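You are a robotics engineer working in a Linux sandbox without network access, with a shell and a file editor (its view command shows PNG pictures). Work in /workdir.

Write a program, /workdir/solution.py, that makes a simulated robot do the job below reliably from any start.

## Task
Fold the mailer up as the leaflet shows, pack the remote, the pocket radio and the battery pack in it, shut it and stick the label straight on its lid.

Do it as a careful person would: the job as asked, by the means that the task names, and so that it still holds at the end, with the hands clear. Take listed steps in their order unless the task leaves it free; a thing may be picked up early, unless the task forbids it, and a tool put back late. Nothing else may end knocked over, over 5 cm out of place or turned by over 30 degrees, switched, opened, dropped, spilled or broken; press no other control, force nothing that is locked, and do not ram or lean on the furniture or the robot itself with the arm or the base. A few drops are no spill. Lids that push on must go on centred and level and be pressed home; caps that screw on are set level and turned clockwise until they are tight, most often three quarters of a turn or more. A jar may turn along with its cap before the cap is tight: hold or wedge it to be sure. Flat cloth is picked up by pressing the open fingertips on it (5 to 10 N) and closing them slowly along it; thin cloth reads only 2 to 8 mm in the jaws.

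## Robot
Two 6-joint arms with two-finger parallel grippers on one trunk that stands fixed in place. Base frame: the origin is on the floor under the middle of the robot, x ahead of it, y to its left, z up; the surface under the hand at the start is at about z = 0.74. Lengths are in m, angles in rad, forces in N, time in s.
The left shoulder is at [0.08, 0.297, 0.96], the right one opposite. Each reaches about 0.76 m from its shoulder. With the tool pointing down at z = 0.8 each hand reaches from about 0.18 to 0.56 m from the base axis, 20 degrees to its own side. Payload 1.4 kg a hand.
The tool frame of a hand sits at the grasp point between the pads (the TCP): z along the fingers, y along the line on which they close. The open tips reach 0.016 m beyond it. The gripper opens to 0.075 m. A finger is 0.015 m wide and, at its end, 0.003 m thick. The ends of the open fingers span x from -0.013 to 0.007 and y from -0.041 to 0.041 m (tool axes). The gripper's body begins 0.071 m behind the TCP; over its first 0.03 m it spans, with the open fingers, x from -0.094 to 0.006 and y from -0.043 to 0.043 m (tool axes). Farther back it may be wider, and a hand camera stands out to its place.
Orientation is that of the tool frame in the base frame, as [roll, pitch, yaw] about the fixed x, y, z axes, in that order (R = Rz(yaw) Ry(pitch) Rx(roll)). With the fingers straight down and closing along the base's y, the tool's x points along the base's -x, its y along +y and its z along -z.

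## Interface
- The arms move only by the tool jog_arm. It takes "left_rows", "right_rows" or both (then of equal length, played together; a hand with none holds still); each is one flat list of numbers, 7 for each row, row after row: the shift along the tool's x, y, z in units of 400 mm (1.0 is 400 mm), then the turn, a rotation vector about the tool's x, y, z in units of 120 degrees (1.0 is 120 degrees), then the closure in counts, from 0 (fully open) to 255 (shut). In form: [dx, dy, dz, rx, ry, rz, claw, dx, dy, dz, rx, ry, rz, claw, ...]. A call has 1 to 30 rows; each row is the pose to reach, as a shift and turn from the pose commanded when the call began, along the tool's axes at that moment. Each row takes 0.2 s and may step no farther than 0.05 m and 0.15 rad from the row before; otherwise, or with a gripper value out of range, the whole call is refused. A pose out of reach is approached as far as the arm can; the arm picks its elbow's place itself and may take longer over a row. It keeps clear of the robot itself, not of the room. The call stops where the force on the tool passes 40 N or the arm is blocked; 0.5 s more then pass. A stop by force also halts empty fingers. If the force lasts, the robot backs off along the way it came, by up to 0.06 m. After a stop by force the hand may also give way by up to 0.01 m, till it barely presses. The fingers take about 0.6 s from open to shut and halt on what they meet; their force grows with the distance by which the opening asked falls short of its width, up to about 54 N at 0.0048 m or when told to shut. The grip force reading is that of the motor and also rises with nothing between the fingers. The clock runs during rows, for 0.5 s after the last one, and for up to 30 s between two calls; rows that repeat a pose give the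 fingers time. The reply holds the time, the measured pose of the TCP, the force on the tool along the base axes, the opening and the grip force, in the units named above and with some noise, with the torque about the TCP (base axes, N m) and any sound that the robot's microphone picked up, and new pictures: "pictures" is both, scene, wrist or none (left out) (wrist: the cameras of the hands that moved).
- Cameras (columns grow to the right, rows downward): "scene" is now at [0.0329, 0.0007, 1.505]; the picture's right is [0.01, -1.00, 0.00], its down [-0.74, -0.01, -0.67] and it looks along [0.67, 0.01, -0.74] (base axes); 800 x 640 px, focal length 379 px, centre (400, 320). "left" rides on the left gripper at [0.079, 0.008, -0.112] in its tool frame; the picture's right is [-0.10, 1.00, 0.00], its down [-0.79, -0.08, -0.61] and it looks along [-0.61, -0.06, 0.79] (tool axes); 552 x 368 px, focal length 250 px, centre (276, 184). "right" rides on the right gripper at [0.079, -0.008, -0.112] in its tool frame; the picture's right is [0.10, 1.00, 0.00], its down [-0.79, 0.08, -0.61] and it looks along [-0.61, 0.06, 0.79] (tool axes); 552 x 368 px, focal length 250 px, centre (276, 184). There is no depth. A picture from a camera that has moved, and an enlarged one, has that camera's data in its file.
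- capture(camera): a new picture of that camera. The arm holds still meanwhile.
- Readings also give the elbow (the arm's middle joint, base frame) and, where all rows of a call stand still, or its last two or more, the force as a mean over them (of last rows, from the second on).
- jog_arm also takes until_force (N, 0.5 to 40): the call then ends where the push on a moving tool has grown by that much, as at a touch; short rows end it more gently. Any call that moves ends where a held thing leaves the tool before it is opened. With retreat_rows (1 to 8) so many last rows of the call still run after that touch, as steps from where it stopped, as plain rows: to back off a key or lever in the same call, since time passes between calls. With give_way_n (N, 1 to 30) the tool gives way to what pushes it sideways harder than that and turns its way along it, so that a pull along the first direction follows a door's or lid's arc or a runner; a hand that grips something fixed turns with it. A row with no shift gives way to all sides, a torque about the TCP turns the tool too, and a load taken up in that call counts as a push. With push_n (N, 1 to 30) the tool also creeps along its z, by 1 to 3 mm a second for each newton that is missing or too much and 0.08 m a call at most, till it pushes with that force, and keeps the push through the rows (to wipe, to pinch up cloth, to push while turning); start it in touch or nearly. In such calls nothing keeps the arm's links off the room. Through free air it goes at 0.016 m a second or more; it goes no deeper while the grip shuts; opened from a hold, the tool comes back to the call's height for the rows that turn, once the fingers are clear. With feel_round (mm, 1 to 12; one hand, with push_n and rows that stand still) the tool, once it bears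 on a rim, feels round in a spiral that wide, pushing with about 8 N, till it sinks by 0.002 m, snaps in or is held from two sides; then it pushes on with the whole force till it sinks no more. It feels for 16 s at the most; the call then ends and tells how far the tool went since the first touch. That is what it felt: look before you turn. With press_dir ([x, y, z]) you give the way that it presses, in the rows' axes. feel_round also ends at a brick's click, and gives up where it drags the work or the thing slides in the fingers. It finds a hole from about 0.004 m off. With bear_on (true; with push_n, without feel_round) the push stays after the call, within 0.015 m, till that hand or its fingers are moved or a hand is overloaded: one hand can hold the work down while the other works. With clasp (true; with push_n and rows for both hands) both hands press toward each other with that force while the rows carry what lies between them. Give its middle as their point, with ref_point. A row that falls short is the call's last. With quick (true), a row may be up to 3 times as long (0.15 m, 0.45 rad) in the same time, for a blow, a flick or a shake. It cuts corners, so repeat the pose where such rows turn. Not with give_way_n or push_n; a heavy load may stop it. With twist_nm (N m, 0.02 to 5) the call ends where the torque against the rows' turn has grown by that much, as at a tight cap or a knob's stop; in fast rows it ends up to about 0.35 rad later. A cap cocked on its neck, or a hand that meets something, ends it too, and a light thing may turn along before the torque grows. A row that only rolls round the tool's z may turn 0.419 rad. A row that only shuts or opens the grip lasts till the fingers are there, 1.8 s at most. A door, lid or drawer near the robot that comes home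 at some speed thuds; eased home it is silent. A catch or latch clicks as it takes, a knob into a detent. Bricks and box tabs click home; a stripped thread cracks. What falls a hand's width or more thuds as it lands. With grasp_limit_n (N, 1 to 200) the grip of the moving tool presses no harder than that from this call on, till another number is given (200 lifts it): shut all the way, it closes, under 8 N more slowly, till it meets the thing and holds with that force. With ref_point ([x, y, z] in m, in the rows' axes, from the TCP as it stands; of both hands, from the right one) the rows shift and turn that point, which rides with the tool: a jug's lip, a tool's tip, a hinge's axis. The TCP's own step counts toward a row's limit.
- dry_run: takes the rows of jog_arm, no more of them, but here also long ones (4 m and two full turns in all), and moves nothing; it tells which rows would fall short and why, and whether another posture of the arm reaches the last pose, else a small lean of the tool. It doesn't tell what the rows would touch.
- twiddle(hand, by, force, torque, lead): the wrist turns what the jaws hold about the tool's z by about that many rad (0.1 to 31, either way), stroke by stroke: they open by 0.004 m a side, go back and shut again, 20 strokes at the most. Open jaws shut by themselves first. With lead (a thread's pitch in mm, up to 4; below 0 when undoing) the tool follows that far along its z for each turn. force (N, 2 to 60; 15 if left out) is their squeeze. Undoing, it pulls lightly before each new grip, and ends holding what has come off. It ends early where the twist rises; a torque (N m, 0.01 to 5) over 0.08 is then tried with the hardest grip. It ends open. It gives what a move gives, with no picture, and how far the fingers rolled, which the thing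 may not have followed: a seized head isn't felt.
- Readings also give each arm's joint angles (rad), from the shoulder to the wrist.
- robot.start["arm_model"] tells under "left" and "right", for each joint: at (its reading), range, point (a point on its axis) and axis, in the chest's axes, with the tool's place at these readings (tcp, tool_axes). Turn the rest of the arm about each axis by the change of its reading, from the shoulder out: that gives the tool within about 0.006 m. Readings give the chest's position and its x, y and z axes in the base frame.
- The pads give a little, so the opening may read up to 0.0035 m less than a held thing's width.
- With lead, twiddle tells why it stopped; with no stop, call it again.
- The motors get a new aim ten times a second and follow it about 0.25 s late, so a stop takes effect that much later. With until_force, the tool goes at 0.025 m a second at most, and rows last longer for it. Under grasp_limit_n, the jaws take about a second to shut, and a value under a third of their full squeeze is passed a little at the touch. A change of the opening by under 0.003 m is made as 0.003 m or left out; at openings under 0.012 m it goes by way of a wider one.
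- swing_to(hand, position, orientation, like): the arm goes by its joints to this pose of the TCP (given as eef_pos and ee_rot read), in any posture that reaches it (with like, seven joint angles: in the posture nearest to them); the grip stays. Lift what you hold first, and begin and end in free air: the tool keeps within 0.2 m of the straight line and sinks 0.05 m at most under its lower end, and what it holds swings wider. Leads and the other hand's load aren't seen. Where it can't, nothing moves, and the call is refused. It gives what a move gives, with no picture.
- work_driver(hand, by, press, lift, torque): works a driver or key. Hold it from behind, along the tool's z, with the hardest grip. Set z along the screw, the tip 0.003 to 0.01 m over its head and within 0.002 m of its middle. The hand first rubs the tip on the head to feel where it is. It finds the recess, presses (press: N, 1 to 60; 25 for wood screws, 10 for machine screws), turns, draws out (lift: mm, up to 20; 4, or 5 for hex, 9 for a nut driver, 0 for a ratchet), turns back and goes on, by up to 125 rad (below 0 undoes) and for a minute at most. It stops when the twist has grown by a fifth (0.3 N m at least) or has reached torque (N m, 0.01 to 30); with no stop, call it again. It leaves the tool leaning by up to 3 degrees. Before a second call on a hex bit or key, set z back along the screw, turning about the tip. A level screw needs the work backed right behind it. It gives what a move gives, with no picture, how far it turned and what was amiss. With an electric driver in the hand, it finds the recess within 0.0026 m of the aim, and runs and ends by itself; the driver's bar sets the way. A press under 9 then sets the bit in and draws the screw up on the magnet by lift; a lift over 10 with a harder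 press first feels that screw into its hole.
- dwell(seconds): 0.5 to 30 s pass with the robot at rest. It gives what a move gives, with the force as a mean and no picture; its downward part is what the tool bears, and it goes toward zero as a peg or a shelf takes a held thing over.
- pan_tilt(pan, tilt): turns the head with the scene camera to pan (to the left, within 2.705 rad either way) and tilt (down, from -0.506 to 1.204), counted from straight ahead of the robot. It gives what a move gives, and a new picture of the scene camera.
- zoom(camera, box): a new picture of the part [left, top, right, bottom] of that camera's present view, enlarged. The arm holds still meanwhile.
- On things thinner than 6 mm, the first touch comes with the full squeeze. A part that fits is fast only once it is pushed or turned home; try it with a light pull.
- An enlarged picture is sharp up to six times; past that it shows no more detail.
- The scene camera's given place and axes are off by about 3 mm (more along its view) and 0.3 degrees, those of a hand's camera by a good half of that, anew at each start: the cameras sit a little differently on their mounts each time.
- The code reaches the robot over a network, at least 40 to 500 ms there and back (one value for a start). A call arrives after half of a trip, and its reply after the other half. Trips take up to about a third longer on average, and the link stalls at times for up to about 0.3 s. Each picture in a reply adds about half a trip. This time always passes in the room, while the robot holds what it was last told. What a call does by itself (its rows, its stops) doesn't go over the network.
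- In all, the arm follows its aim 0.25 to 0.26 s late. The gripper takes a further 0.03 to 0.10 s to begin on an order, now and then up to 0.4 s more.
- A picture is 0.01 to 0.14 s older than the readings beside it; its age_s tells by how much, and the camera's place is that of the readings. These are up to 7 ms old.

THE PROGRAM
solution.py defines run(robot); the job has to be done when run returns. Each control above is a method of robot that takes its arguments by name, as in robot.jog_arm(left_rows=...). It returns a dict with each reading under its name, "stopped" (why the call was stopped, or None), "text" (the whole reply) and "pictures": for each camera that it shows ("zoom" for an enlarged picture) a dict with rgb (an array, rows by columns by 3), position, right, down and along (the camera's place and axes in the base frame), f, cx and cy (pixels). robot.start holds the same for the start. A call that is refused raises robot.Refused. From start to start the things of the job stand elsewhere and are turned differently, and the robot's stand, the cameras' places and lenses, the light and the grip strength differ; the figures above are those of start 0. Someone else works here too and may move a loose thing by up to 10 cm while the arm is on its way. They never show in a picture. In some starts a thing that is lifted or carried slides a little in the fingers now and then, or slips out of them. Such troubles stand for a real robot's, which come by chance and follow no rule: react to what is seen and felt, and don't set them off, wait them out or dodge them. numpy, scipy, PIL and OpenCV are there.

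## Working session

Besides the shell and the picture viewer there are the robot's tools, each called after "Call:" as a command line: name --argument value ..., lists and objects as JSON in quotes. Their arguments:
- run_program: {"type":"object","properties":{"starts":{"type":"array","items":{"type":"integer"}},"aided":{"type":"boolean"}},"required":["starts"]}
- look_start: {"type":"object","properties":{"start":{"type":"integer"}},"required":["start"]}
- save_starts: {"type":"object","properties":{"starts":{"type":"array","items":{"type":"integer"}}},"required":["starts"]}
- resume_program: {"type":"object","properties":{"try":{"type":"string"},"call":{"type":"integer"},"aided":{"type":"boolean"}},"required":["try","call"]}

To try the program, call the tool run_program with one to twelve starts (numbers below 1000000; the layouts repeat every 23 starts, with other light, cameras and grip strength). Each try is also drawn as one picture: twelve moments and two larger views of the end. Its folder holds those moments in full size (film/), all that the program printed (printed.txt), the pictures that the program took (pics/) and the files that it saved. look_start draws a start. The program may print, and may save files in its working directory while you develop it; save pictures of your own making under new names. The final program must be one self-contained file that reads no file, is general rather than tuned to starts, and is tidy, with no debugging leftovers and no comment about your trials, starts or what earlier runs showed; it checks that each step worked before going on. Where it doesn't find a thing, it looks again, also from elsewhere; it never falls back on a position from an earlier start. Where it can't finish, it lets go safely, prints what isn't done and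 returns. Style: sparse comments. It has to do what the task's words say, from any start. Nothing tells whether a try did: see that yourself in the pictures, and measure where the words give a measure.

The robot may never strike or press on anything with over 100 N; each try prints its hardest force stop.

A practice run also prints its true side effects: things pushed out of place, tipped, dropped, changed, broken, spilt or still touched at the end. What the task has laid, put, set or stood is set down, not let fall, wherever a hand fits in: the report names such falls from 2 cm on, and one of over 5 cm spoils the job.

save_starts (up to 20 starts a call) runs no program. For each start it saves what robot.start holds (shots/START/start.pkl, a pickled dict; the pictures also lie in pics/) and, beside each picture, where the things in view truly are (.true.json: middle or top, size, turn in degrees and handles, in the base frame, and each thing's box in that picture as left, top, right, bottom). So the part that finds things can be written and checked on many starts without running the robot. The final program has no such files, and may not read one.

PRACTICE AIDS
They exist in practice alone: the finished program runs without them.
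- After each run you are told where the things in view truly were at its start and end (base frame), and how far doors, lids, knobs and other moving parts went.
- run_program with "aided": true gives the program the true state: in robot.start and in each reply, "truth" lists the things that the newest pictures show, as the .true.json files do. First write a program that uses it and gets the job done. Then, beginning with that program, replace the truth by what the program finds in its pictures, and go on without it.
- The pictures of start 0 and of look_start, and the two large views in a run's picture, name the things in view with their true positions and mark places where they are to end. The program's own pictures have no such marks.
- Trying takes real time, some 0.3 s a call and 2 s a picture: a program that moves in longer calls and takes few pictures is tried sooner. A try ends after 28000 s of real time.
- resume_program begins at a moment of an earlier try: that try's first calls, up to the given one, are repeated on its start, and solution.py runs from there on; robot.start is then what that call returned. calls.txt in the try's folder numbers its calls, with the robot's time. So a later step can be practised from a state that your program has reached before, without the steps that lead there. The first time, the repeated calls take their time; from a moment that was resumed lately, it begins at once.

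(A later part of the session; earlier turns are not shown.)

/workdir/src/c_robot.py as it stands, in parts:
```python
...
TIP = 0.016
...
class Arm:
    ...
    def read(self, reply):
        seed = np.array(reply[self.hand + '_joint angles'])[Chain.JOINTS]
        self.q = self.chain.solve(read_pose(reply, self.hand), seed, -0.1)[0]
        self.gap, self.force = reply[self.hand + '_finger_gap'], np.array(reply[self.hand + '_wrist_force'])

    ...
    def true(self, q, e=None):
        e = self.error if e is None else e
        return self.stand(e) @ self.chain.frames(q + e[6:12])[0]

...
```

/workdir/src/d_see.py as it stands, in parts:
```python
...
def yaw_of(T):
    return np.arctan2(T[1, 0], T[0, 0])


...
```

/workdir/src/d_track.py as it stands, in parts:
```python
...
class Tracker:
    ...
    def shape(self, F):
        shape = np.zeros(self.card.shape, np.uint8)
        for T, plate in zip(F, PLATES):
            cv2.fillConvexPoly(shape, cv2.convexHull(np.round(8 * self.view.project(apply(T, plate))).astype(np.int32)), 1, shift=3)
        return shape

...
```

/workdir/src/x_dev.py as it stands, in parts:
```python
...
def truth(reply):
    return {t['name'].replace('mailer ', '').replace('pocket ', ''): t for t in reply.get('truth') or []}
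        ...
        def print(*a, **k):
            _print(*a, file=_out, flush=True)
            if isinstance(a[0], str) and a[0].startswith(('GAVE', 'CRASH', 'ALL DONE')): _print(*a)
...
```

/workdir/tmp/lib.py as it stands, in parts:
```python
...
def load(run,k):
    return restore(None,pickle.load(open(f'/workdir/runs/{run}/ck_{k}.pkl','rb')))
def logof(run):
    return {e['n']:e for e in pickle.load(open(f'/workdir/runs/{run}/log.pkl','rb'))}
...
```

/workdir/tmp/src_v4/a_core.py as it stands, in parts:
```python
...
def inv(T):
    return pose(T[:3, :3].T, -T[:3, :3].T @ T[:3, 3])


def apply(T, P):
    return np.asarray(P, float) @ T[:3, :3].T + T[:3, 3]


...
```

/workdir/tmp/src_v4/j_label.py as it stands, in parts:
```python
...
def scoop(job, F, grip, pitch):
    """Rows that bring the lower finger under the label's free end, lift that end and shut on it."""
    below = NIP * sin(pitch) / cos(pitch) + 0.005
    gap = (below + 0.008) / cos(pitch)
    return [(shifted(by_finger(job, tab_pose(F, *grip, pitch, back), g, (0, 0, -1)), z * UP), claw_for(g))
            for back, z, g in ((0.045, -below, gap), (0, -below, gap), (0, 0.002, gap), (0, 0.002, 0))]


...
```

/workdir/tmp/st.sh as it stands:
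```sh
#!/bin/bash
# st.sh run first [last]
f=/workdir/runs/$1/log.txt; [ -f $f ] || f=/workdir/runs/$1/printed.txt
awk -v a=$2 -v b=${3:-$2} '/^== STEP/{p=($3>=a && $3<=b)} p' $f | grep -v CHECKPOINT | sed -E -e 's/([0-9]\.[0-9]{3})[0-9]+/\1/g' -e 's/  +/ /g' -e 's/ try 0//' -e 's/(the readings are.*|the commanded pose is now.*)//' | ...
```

Call:
resume_program --try "052_start3" --call 378 --aided true

```text
start 3: the program ran to its end; ended at 1053 s after 81 calls; force stops 1, the hardest at 46 N; side effects: none; picture: runs/053_start3/film.png
truly, at the start (base frame, m): mailer middle [0.404, -0.04, 0.741], turned -107.0 degrees; remote middle [0.348, 0.434, 0.748], turned -176.0 degrees; mailer inside top [0.408, -0.041, 0.743], turned -107.0 degrees; pocket radio middle [0.39, 0.29, 0.749], turned 164.0 degrees; battery pack middle [0.504, 0.274, 0.748], turned 28.0 degrees; label middle [0.454, -0.355, 0.815], turned -108.0 degrees; mailer left front ear middle [0.35, 0.111, 0.741], turned to -0.0 degrees (shut 90.0, open 0.0); mailer left inner wall middle [0.464, 0.159, 0.741], turned to 0.0 degrees (shut 90.0, open 0.0); mailer front wall middle [0.312, -0.012, 0.741], turned to 0.0 degrees (shut 90.0, open 0.0); mailer right front ear middle [0.276, -0.136, 0.741], turned to -0.0 degrees (shut 90.0, open 0.0); mailer left wall top middle [0.453, 0.125, 0.741], turned to 0.0 degrees (shut 90.0, open 0.0); mailer left outer wall middle [0.443, 0.09, 0.741], turned to 0.0 degrees (shut 90.0, open 0.0); mailer right outer wall middle [0.365, -0.17, 0.741], turned to 0.0 degrees (shut 90.0, open 0.0); mailer right wall top middle [0.355, -0.204, 0.741], turned to 0.0 degrees (shut 90.0, open 0.0); mailer right inner wall middle [0.344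, -0.238, 0.741], turned to 0.0 degrees (shut 90.0, open 0.0); mailer back wall middle [0.497, -0.068, 0.741], turned to -0.0 degrees (shut 90.0, open 0.0)
truly, at the end (base frame, m): mailer middle [0.393, 0.049, 0.741], turned -94.0 degrees; remote middle [0.433, 0.045, 0.751], turned 86.0 degrees; mailer inside top [0.397, 0.049, 0.743], turned -94.0 degrees; pocket radio middle [0.371, 0.02, 0.752], turned 86.0 degrees; battery pack middle [0.376, 0.101, 0.751], turned -95.0 degrees; label middle [0.385, 0.026, 0.806], turned -95.0 degrees; label feeder middle [0.479, -0.363, 0.777], turned -108.0 degrees; mailer left front ear middle [0.365, 0.151, 0.773], turned to 89.6 degrees (shut 90.0, open 0.0); mailer left wall top middle [0.4, 0.149, 0.807], turned to 81.5 degrees (shut 90.0, open 0.0); mailer left outer wall middle [0.401, 0.152, 0.774], turned to 89.6 degrees (shut 90.0, open 0.0); mailer left inner wall middle [0.4, 0.145, 0.775], turned to 97.8 degrees (shut 90.0, open 0.0); mailer left lid wing middle [0.4, 0.14, 0.78], turned to 90.6 degrees (shut 90.0, open 0.0)
truly, parts that move: mailer left front ear turns from 90 (shut) to 0 (open) degrees: -0 at the start, -5.8 to 150.4 on the way, 89.6 at the end; mailer left inner wall turns from 90 (shut) to 0 (open) degrees: 0 at the start, 0 to 99.9 on the way, 97.8 at the end; mailer front wall turns from 90 (shut) to 0 (open) degrees: 0 at the start, 0 to 137.7 on the way, 89.4 at the end; mailer right front ear turns from 90 (shut) to 0 (open) degrees: -0 at the start, -5.8 to 149.4 on the way, 89.6 at the end; mailer left wall top turns from 90 (shut) to 0 (open) degrees: 0 at the start, 0 to 99.3 on the way, 81.5 at the end; mailer left outer wall turns from 90 (shut) to 0 (open) degrees: 0 at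 the start, 0 to 90.4 on the way, 89.6 at the end; mailer right outer wall turns from 90 (shut) to 0 (open) degrees: 0 at the start, -0.2 to 90.4 on the way, 89.6 at the end; mailer right wall top turns from 90 (shut) to 0 (open) degrees: 0 at the start, -0.3 to 98 on the way, 82.4 at the end
resuming ('052_start3', 25) 0.018
ALL DONE
```

Call:
resume_program --try "052_start10" --call 403 --aided true

```text
start 10: the program ran to its end; ended at 1126 s after 57 calls; force stops 1, the hardest at 40 N; side effects: none; picture: runs/054_start10/film.png
truly, at the start (base frame, m): mailer middle [0.391, -0.102, 0.741], turned -87.0 degrees; remote middle [0.361, 0.38, 0.748], turned -149.0 degrees; mailer inside top [0.395, -0.101, 0.743], turned -87.0 degrees; pocket radio middle [0.286, 0.229, 0.749], turned -46.0 degrees; battery pack middle [0.539, 0.112, 0.748], turned -2.0 degrees; label middle [0.362, -0.46, 0.815], turned -52.0 degrees; mailer right front ear middle [0.303, -0.235, 0.741], turned to -0.0 degrees (shut 90.0, open 0.0); mailer right outer wall middle [0.398, -0.237, 0.741], turned to 0.0 degrees (shut 90.0, open 0.0); mailer left inner wall middle [0.381, 0.105, 0.741], turned to 0.0 degrees (shut 90.0, open 0.0); mailer right wall top middle [0.4, -0.273, 0.741], turned to 0.0 degrees (shut 90.0, open 0.0); mailer front wall middle [0.295, -0.107, 0.741], turned to 0.0 degrees (shut 90.0, open 0.0); mailer left wall top middle [0.382, 0.07, 0.741], turned to 0.0 degrees (shut 90.0, open 0.0); mailer right inner wall middle [0.402, -0.308, 0.741], turned to 0.0 degrees (shut 90.0, open 0.0); mailer right back ear middle [0.493, -0.225, 0.741], turned to 0.0 degrees (shut 90.0, open 0.0); mailer left outer wall middle [0.384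, 0.034, 0.741], turned to 0.0 degrees (shut 90.0, open 0.0); mailer left front ear middle [0.29, 0.022, 0.741], turned to -0.0 degrees (shut 90.0, open 0.0)
truly, at the end (base frame, m): mailer middle [0.423, 0.049, 0.741], turned -81.0 degrees; remote middle [0.461, 0.055, 0.751], turned 100.0 degrees; mailer inside top [0.427, 0.05, 0.743], turned -81.0 degrees; pocket radio middle [0.409, 0.02, 0.752], turned -80.0 degrees; battery pack middle [0.394, 0.1, 0.751], turned -81.0 degrees; label middle [0.362, -0.46, 0.815], turned -52.0 degrees; mailer tuck flap middle [0.356, 0.039, 0.865], turned to 53.6 degrees (shut 90.0, open 0.0); mailer lid middle [0.434, 0.051, 0.841], turned to 56.2 degrees (shut 90.0, open 0.0); mailer back wall middle [0.486, 0.059, 0.774], turned to 90.5 degrees (shut 90.0, open 0.0); mailer right lid wing middle [0.435, -0.043, 0.821], turned to 88.3 degrees (shut 90.0, open 0.0); mailer left lid wing middle [0.406, 0.14, 0.821], turned to 89.3 degrees (shut 90.0, open 0.0); mailer right wall top middle [0.439, -0.049, 0.807], turned to 82.2 degrees (shut 90.0, open 0.0); mailer front wall middle [0.36, 0.04, 0.774], turned to 90.8 degrees (shut 90.0, open 0.0); mailer left wall top middle [0.408, 0.148, 0.807], turned to 83.0 degrees (shut 90.0, open 0.0); mailer right back ear middle [0.473, -0.044, 0.772], turned to 89.6 degrees (shut 90.0, open 0.0); mailer right inner wall middle [0.438, -0.046, 0.775], turned to 97.1 degrees (shut 90.0, open 0.0)
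truly, parts that move: mailer right front ear turns from 90 (shut) to 0 (open) degrees: -0 at the start, -6 to 154.5 on the way, 89.6 at the end; mailer right outer wall turns from 90 (shut) to 0 (open) degrees: 0 at the start, -0.3 to 90.4 on the way, 89.6 at the end; mailer left inner wall turns from 90 (shut) to 0 (open) degrees: 0 at the start, -7.9 to 107.8 on the way, 96.3 at the end; mailer right wall top turns from 90 (shut) to 0 (open) degrees: 0 at the start, -0.6 to 98 on the way, 82.2 at the end; mailer front wall turns from 90 (shut) to 0 (open) degrees: 0 at the start, 0 to 137.8 on the way, 90.8 at the end; mailer left wall top turns from 90 (shut) to 0 (open) degrees: 0 at the start, -0.1 to 99.3 on the way, 83 at the end; mailer right inner wall turns from 90 (shut) to 0 (open) degrees: 0 at the start, 0 to 101.2 on the way, 97.1 at the end; mailer right back ear turns from 90 (shut) to 0 (open) degrees: 0 at the start, -22.5 to 157.8 on the way, 89.6 at the end
resuming ('052_start10', 25) 0.015
GAVE UP shut the lid ['insist:2403']
```

```bash
cd /workdir; ls -la --time-style=full-iso runs/053_start3 runs/054_start10 | grep -v "v[0-9]" | cut -c24-; W=170 tmp/st.sh 053_start3 25 26; grep CHECK runs/053_start3/log.txt
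```

```text
nt    4096 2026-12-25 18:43:01.141212051 +0000 .
nt    4096 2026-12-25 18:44:06.701214817 +0000 ..
nt    8800 1970-01-01 00:00:00.000000000 +0000 calls.txt
nt   17976 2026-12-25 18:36:50.149160126 +0000 ck_26.pkl
nt   17976 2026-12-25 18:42:10.151210129 +0000 ck_27.pkl
nt    4096 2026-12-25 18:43:01.113212050 +0000 film
nt 1116947 1970-01-01 00:00:00.000000000 +0000 film.png
nt  243286 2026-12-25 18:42:10.153209901 +0000 log.pkl
nt    4822 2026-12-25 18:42:10.151210129 +0000 log.txt
nt    4096 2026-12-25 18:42:10.025105068 +0000 pics
nt      43 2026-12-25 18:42:10.151210129 +0000 printed.txt
nt  456326 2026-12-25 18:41:57.317209359 +0000 sheet0.jpg
nt   65367 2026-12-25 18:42:10.128392962 +0000 sheet1.jpg
nt  178478 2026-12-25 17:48:12.233198571 +0000 solution.py



nt    4096 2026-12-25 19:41:35.657360288 +0000 .
nt    4096 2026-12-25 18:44:06.701214817 +0000 ..
nt    8883 1970-01-01 00:00:00.000000000 +0000 calls.txt
nt    4096 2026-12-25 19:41:35.625360287 +0000 film
nt 1097389 1970-01-01 00:00:00.000000000 +0000 film.png
nt  200316 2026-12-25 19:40:38.331855623 +0000 log.pkl
nt    4707 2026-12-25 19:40:38.329357870 +0000 log.txt
nt    4096 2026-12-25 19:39:59.048467626 +0000 pics
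nt      72 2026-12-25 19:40:38.329357870 +0000 printed.txt
nt  108476 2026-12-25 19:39:59.372570397 +0000 sheet0.jpg
nt  178478 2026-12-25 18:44:06.705214817 +0000 solution.py
== STEP 25 shut the lid
384 LOOK0 share 0.93 at [388 51 -91] moved [-1 -1 -1] err [-2 1 0] | topL=81 wingL=91 fearL=90 outerL=90 innerL=98 bearL=90
 choose the tuck flap l [0.0, 30.0, 0.0] room 14 slack 0.35
 choose the lid r [-10.0, 30.0, 0.0] room 19 slack 0.52
386 lead 3 38 trim [3.301 0.346 3.057] l [0 34 220] aim [-0 33 221] F [2 7 2] (390 50 -91) flap=41 lid=3 wingR=83 back=90 topR=82
387 lead 13 44 trim [0.826 0.838 2.318] l [1 10 214] aim [-1 6 213] F [2 7 2] (390 50 -91) flap=46 lid=10 front=90
388 lead 24 51 trim [0.345 0.908 1.751] l [0 -21 197] aim [-3 -25 193] F [2 4 3] (390 50 -91) flap=51 lid=22
389 lead 34 57 trim [-0.615 1.248 0.672] l [0 -43 175] aim [-5 -47 169] F [1 4 3] (390 50 -91) flap=59 lid=32 wingR=86
390 lead 45 64 trim [-0.293 0.451 0.283 ] l [-1 -62 148] aim [-6 -62 142] F [2 3 4] (390 50 -91) flap=62 lid=45
393 tuck 48 80 trim [ 5.823 -2.823 6.067 ] l [-4 -69 123] aim [-10 -55 125] F [2 -0 1] (390 50 -91) lid=57 innerR=97 bearR=90 outerR=90
393 trim [6.209 1.958 7.200] r [3 25 94] aim [6 7 85] F [-3 7 4] (390 50 -91) 
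394 tuck 50 92 trim [ 9.674 -6.553 9.842 ] l [-5 -64 115] aim [-9 -38 125] F [-0 -6 1] (390 50 -91) flap=80
394 trim [12.109 4.445 13.970] r [3 24 93] aim [7 5 86] F [3 -1 1] (390 50 -91) 
395 tuck 51 104 trim [ 8.156 -13.578 11.063] l [-9 -52 111] aim [-4 -21 131] F [-1 -5 2] (398 51 -94) flap=90
395 trim [14.690 6.121 18.397] r [2 28 96] aim [7 4 87] F [-3 8 1] (398 51 -94) 
396 tuck 52 114 trim [ 1.740 -18.479 10.198] l [-6 -40 108] aim [4 -12 137] F [-2 -5 2] (400 50 -94) flap=112
396 trim [15.856 8.530 22.344] r [3 29 96] aim [7 -0 87] F [6 -5 2] (400 50 -94) 
397 tuck 52 114 trim [ -4.291 -22.896 7.909] l [-6 -41 110] aim [9 -18 137] F [-2 -3 1] (400 50 -94) 
397 trim [16.887 10.719 25. ] r [3 29 97] aim [5 1 91] F [4 0 2] (400 50 -94) 
398 tuck 58 114 trim [-10.170 -8.765 -6.302] l [18 -44 113] aim [15 -26 127] F [-2 -4 5] (400 50 -94) flap=105
398 trim [15.584 12.861 25. ] r [3 28 96] aim [5 3 88] F [-1 6 4] (400 50 -94) 
399 tuck 64 114 trim [-13.357 -1.354 -12.866] l [9 -50 91] aim [3 -34 104] F [1 -4 3] (401 50 -94) lid=66
399 trim [14.224 14.858 25. ] r [2 25 90] aim [4 3 82] F [-2 6 2] (401 50 -94) 
400 tuck 70 112 trim [-17.163 -3.122 -18.500] l [-2 -52 78] aim [-2 -39 87] F [0 -4 5] (401 50 -94) wingR=89
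400 trim [11.269 16.806 24.985] r [2 25 88] aim [3 5 77] F [-0 5 3] (401 50 -94) 
402 PEEK1 in (391 50 -94) lid=78 flap=99
403 shut 76 trim [18.323 19.151 25. ] r [3 10 72] aim [11 -6 59] F [6 -7 2] (391 50 -94) lid=86 flap=93
404 shut 82 trim [22.043 21.902 25. ] r [3 13 68] aim [10 8 53] F [6 -8 4] (391 50 -94) lid=91 flap=89
408 home l [-14 -59 65] aim [-35 -83 30] F [-5 -6 21] (391 50 -94) 
413 LOOK2 share 0.96 unclear at [391 50 -94] moved [3 -1 -4] err [-2 1 -0] lid:90/nan flap:90/nan | 
414 LOOK3 try 1 share 0.96 unclear at [391 50 -94] moved [3 -1 -4] err [-2 1 -0] lid:90/nan flap:90/nan | 
== STEP 26 stick the label on
415 THING4 label [452 -355 72] true [454 -355 815 -108 0] 
 choose the label r [0.0, -1.0, 40.0, 48.0] room 23 slack 0.28
416 THING5 label [452 -356 73] true [454 -355 815 -108 0] 
 ! 417 jog_arm ['stopped in row 4 (right hand): the force on the tool passed its limit at 46 N (
stick the label on: a hand met something
422 LOOK6 share 0.96 at [392 50 -94] moved [0 -0 0] err [-1 1 -0] | 
423 THING7 label [452 -355 72] true [454 -355 815 -108 0] 
 choose the label r [0.0, -1.0, 40.0, 48.0] room 23 slack 0.28
424 THING8 label [452 -355 72] true [454 -355 815 -108 0] 
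431 PEEK9 shut (393 49 -94) fearR=90
 label [[0.458, -0.356, 0.827], -108.0, 0, [0.815, 0.839]] 0.000
433 PEEK10 peeled (393 49 -94) 
 label [[0.471, -0.363, 0.89], -107.0, 52, [0.847, 0.933]] 0.000
436 PEEK11 hover (393 49 -94) 
 label [[0.421, 0.022, 0.877], -94.0, 58, [0.83, 0.924]] 0.000
 choose a place to hold the mailer l [-20.0, 25.0, 180.0, 35.0, 0.0] room 21 slack 0.97
439 hold l [19 22 69] aim [-2 4 35] F [1 4 11] (393 49 -94) 
442 PEEK12 out (393 49 -94) 
 label [[0.385, 0.026, 0.806], -95.0, 2, [0.805, 0.808]] 0.014
449 PEEK13 dabbed (393 49 -94) 
 label [[0.385, 0.026, 0.806], -95.0, 2, [0.803, 0.808]] 0.0
452 PEEK14 dabbed (393 49 -94) 
 label [[0.385, 0.026, 0.806], -95.0, 2, [0.803, 0.808]] 0.0
456 PEEK15 dabbed (393 49 -94) 
 label [[0.385, 0.026, 0.806], -95.0, 2, [0.803, 0.808]] 0.052
458 LOOK16 share 0.95 at [391 50 -95] moved [-0 0 -0] err [-2 1 -1] | 
459 THING17 label [383 27 86] true [385 26 806 -95 2] 
ALL DONE
CHECKPOINT 26 call 414 clock 942.3 real 2917
CHECKPOINT 27 call 459 clock 1052.0 real 3237
```

```bash
cd /workdir; W=170 tmp/st.sh 054_start10 25 26 | head -70
```

```text
== STEP 25 shut the lid
408 LOOK0 share 0.94 at [383 45 -78] moved [0 -0 -0] err [-4 -5 0] | wingL=89 topL=83 fearL=90 outerL=90 innerL=96 bearL=90
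 choose the tuck flap l [0.0, 30.0, 0.0] room 14 slack 0.44
 choose the lid r [-10.0, 38.0, 0.0] room 17 slack 0.43
410 lead 2 37 trim [3.426 2.098 3.677] l [2 33 219] aim [-1 33 221] F [4 6 4] (387 50 -78) flap=41 lid=3 wingR=86 topR=82 back=90 front=90
411 lead 13 44 trim [2.452 1.737 4.092] l [-0 7 213] aim [-3 6 213] F [3 5 2] (387 50 -78) flap=45 lid=11
412 lead 24 51 trim [0.264 0.946 4.087 ] l [-0 -20 196] aim [-4 -23 194] F [5 8 3] (387 50 -78) flap=53 lid=21
413 lead 34 57 trim [-2.886 -0.105 2.862] l [-0 -41 174] aim [-6 -47 170] F [2 3 3] (387 50 -78) flap=60 lid=31
414 lead 45 64 trim [-3.535 -1.185 2.677] l [-1 -61 147] aim [-7 -64 143] F [2 1 2] (387 50 -78) flap=63 lid=44
417 tuck 48 80 trim [ 0.988 -4.138 5.407] l [-5 -67 126] aim [-12 -56 125] F [0 -3 1] (387 50 -78) lid=55 innerR=97 bearR=90 outerR=90
417 trim [3.697 1.436 6.417] r [1 27 95] aim [5 9 84] F [2 4 3] (387 50 -78) 
418 tuck 50 92 trim [ 3.436 -7.383 7.163] l [-5 -62 117] aim [-11 -42 121] F [1 -4 4] (387 50 -78) flap=82
418 trim [ 6.472 2.957 12.262] r [1 27 95] aim [7 5 84] F [2 -2 1] (387 50 -78) 
419 tuck 51 104 trim [ 1.779 -15.565 10.025] l [-10 -50 108] aim [-7 -28 124] F [1 -2 2] (398 52 -83) flap=89 lid=58
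419 trim [ 5.107 4.474 17.103] r [2 32 95] aim [8 1 83] F [2 -0 4] (398 52 -83) 
420 tuck 52 114 trim [ -1.290 -18.854 8.228] l [-3 -44 109] aim [1 -22 130] F [-6 -7 3] (398 52 -83) flap=101
420 trim [ 4.095 6.035 22.172] r [2 31 95] aim [9 -6 83] F [-1 10 4] (398 52 -83) 
421 tuck 52 114 trim [ -5.031 -18.131 3.618] l [2 -45 112] aim [4 -26 128] F [-4 -8 -0] (402 53 -83) lid=62 flap=84
421 trim [ 7.302 8.539 25. ] r [2 25 97] aim [7 -6 88] F [4 -7 1] (402 53 -83) 
422 tuck 58 114 trim [-11.834 -16.415 -4.896] l [4 -45 105] aim [4 -32 115] F [-1 -4 3] (407 52 -82) lid=66 flap=74 wingR=89
422 trim [ 9.322 11.411 25. ] r [3 23 96] aim [7 -3 85] F [4 -6 1] (407 52 -82) 
423 tuck 64 114 trim [-16.207 -14.864 -9.909 ] l [3 -50 88] aim [3 -41 98] F [1 -3 3] (407 52 -82) lid=75 flap=64
423 trim [11.344 13.940 25. ] r [3 20 87] aim [7 1 80] F [-1 8 3] (407 52 -82) 
424 tuck 70 112 trim [-21.049 -13.549 -15.491 ] l [3 -51 77] aim [2 -47 82] F [-1 -1 2] (407 52 -82) lid=80
424 trim [12.749 16.533 25. ] r [3 18 82] aim [6 6 75] F [4 -10 1] (407 52 -82) 
426 PEEK1 in (407 52 -82) lid=86 flap=52
427 shut 76 trim [13.221 18.898 25. ] r [3 17 75] aim [13 1 56] F [-3 13 6] (407 52 -82) 
428 shut 82 trim [12.381 20.888 25. ] r [3 18 74] aim [12 8 51] F [4 -9 7] (407 52 -82) flap=48
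432 home l [-15 -48 66] aim [-42 -71 29] F [-5 -7 21] (408 52 -82) 
437 LOOK2 share 0.96 at [414 44 -80] moved [32 -1 -2] err [-5 -5 -0] lid:56/nan flap:45/nan | 
shut the lid: 30 degrees short
 choose the tuck flap l [0.0, 30.0, 0.0] room 14 slack 0.53
 choose the lid r [-10.0, 38.0, 0.0] room 18 slack 0.30
439 lead 56 45 trim [ 2.760 -1.907 7.022 ] l [-3 -83 123] aim [-3 -80 129] F [2 1 2] (419 49 -80) flap=52 lid=57 fearR=90
440 lead 53 50 trim [ 2.170 -3.665 10.020] l [-2 -76 131] aim [-1 -74 138] F [-1 -2 -1] (419 49 -80) 
441 lead 50 54 trim [ 1.050 -4.149 10.089] l [-0 -71 138] aim [-0 -71 143] F [-1 -3 -1] (419 49 -80) 
442 lead 48 59 trim [ 0.945 -6.073 11.491] l [-2 -69 140] aim [-1 -68 146] F [-2 -2 -1] (419 49 -80) 
443 lead 45 64 trim [ 0.301 -7.101 11.323] l [-1 -64 144] aim [-0 -64 149] F [-2 -4 -1] (419 49 -80) 
shut the lid: a pose is out of the right arm's reach (0, 0.040)
453 LOOK3 share 0.95 at [415 44 -80] moved [0 -0 -0] err [-4 -5 -0] lid:57/nan | 
 choose the tuck flap l [0.0, 30.0, 0.0] room 14 slack 0.53
 choose the lid r [-10.0, 38.0, 0.0] room 18 slack 0.30
455 lead 57 64 trim [ 2.271 -5.802 6.537] l [-8 -80 108] aim [-6 -75 112] F [-3 -3 2] (422 50 -81) flap=61 lid=60
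456 lead 54 64 trim [ 1.463 -7.172 10.202] l [-2 -75 119] aim [0 -71 125] F [-5 -5 -1] (423 50 -81) flap=58
457 lead 51 64 trim [-0.867 -6.233 11.324] l [2 -70 129] aim [1 -70 135] F [-0 -2 -3] (423 49 -81) flap=54 lid=56
458 lead 48 64 trim [-1.797 -5.947 9.748] l [1 -68 139] aim [-0 -69 142] F [5 3 0] (423 49 -81) 
459 lead 45 64 trim [-0.957 -6.869 11.060] l [-1 -66 142] aim [-1 -67 147] F [0 -0 -2] (423 49 -81) 
shut the lid: a pose is out of the right arm's reach (0, 0.044)
shut the lid: a pose is out of the right arm's reach (0, 0.010)
shut the lid: a pose is out of the right arm's reach (0, 0.010)
GAVE UP shut the lid ['insist:2403']
```

```bash
cd /workdir; cat > tmp/b2.py <<'E'
exec(open('/workdir/tmp/lib.py').read())
j=load('053_start3',27); L=logof('053_start3'); F=j.places['label']; a=j.right
print(F[:3,3],np.degrees(yaw_of(F)))
for n in list(range(416,419))+list(range(424,433)):
    if n not in L: continue
    e=L[n]['right']; T=a.true(e['q']); A=a.true(e['aim_q'])
    s=np.sign(T[2,1])
    low=lambda T,g: apply(inv(F)@T,[0,-s*g/2,TIP])*1e3
    print(n,L[n]['name'],'low tip',low(T,e['gap']).round(1),'aim',low(A,e['gap']).round(1),'gap',e['gap'],'F',(e['F']@F[:3,:3]).round(0), truth(L[n]).get('label',{}).get('centre'),truth(L[n]).get('label feeder'))
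print(scoop(j,F,(0,-1),40)[1])
j=load('052_start10',25); L=logof('054_start10')
for n in range(443,448): print(n,L[n]['name'],L[n]['right']['q'].round(2),L[n]['right']['aim_q'].round(2))
E
python3 tmp/b2.py | cut -c1-260; python3 - <<'E'
import cv2,numpy as np
ims=[cv2.imread(f'/workdir/runs/053_start3/v{n}.png') for n in (416,431,459)]
cv2.imwrite('/workdir/tmp/v.png',np.hstack([cv2.resize(i,(int(i.shape[1]*400/i.shape[0]),400),interpolation=cv2.INTER_AREA) for i in ims]))
E
```

```text
[ 0.4525 -0.3547  0.815 ] -107.71352110243461
416 jog_arm low tip [  3.1 -78.4  15.9] aim [  0.  -79.6  13.7] gap 0.0304 F [ 2.  0. -2.] [0.454, -0.355, 0.815] {'name': 'label feeder', 'centre': [0.479, -0.363, 0.777], 'size': [0.12, 0.118, 0.075], 'yaw': -108.0, 'tilt': 0, 'foot_top_z': [0.74, 0.815]}
417 jog_arm low tip [  2.9 -57.6   1.2] aim [  0.  -45.  -15.1] gap 0.0301 F [-2. -3.  3.] [0.454, -0.355, 0.816] {'name': 'label feeder', 'centre': [0.479, -0.363, 0.777], 'size': [0.12, 0.118, 0.075], 'yaw': -108.0, 'tilt': 0, 'foot_top_z': [0.74, 0.815]}
418 jog_arm low tip [  2.7 -57.6   1.1] aim [  2.9 -57.6   1.2] gap 0.0301 F [-2. -4.  2.] [0.454, -0.355, 0.816] {'name': 'label feeder', 'centre': [0.479, -0.363, 0.777], 'size': [0.12, 0.118, 0.075], 'yaw': -108.0, 'tilt': 0, 'foot_top_z': [0.74, 0.815]}
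424 jog_arm low tip [ -0.6 -76.3  11.4] aim [  0.  -79.6  13.7] gap 0.0304 F [-1.  2.  1.] [0.454, -0.355, 0.815] {'name': 'label feeder', 'centre': [0.479, -0.363, 0.777], 'size': [0.12, 0.118, 0.075], 'yaw': -108.0, 'tilt': 0, 'foot_top_z': [0.74, 0.815]}
425 jog_arm low tip [ -1.4 -45.4 -19.4] aim [  0.  -45.1 -15.2] gap 0.0304 F [ 1. -2. -2.] [0.454, -0.355, 0.815] {'name': 'label feeder', 'centre': [0.479, -0.363, 0.777], 'size': [0.12, 0.118, 0.075], 'yaw': -108.0, 'tilt': 0, 'foot_top_z': [0.74, 0.815]}
426 jog_arm low tip [ -0.1 -45.3 -13.7] aim [  1.  -44.9 -12.2] gap 0.0304 F [-1.  0. -3.] [0.454, -0.355, 0.815] {'name': 'label feeder', 'centre': [0.479, -0.363, 0.777], 'size': [0.12, 0.118, 0.075], 'yaw': -108.0, 'tilt': 0, 'foot_top_z': [0.74, 0.815]}
427 jog_arm low tip [ -0.5 -44.6 -14.1] aim [  1.  -44.9 -13.2] gap 0.0304 F [ 1. -1.  1.] [0.454, -0.355, 0.815] {'name': 'label feeder', 'centre': [0.479, -0.363, 0.777], 'size': [0.12, 0.118, 0.075], 'yaw': -108.0, 'tilt': 0, 'foot_top_z': [0.74, 0.815]}
428 jog_arm low tip [  1.1 -44.8 -16.9] aim [  1.3 -45.2 -13.9] gap 0.0304 F [ 0. -1.  2.] [0.454, -0.355, 0.815] {'name': 'label feeder', 'centre': [0.479, -0.363, 0.777], 'size': [0.12, 0.118, 0.075], 'yaw': -108.0, 'tilt': 0, 'foot_top_z': [0.74, 0.815]}
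429 jog_arm low tip [  0.1 -42.5  -0.9] aim [  0.  -45.1   1.9] gap 0.0304 F [ 0. -0. -3.] [0.455, -0.355, 0.82] {'name': 'label feeder', 'centre': [0.479, -0.363, 0.777], 'size': [0.12, 0.118, 0.075], 'yaw': -108.0, 'tilt': 0, 'foot_top_z': [0.74, 0.815]}
430 jog_arm low tip [ -1.8 -35.8  11.4] aim [  0.  -45.1   1.9] gap 0.0002 F [ 1. -1.  5.] [0.458, -0.356, 0.827] {'name': 'label feeder', 'centre': [0.479, -0.363, 0.777], 'size': [0.12, 0.118, 0.075], 'yaw': -108.0, 'tilt': 0, 'foot_top_z': [0.74, 0.815]}
432 jog_arm low tip [  2.   -4.1 105.6] aim [  0.   -8.6 108.1] gap 0.0002 F [ 1. -0. -1.] [0.472, -0.363, 0.89] {'name': 'label feeder', 'centre': [0.479, -0.363, 0.777], 'size': [0.12, 0.118, 0.075], 'yaw': -108.0, 'tilt': 0, 'foot_top_z': [0.74, 0.815]}
(array([[-0.3043, -0.6123,  0.7297,  0.4072],
       [-0.9526,  0.1956, -0.2331, -0.3403],
       [ 0.    , -0.766 , -0.6428,  0.8218],
       [ 0.    ,  0.    ,  0.    ,  1.    ]]), 152.6100333909075)
443 jog_arm [-0.68 -0.13  1.9   1.4   1.54  0.03] [-0.68 -0.14  1.89  1.41  1.54  0.03]
444 jog_arm [ 0.56  1.24  0.34  1.43  0.87 -1.04] [ 0.55  1.34  0.16  1.52  0.86 -1.04]
445 jog_arm [ 0.57  1.24  0.33  1.41  0.86 -1.04] [ 0.56  1.35  0.12  1.52  0.87 -1.04]
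446 jog_arm [ 0.56  1.23  0.38  1.39  0.86 -1.04] [ 0.56  1.35  0.12  1.52  0.87 -1.04]
447 jog_arm [ 0.42  0.96  0.43  1.4   0.84 -1.21] [ 0.42  0.94  0.45  1.39  0.85 -1.21]
```

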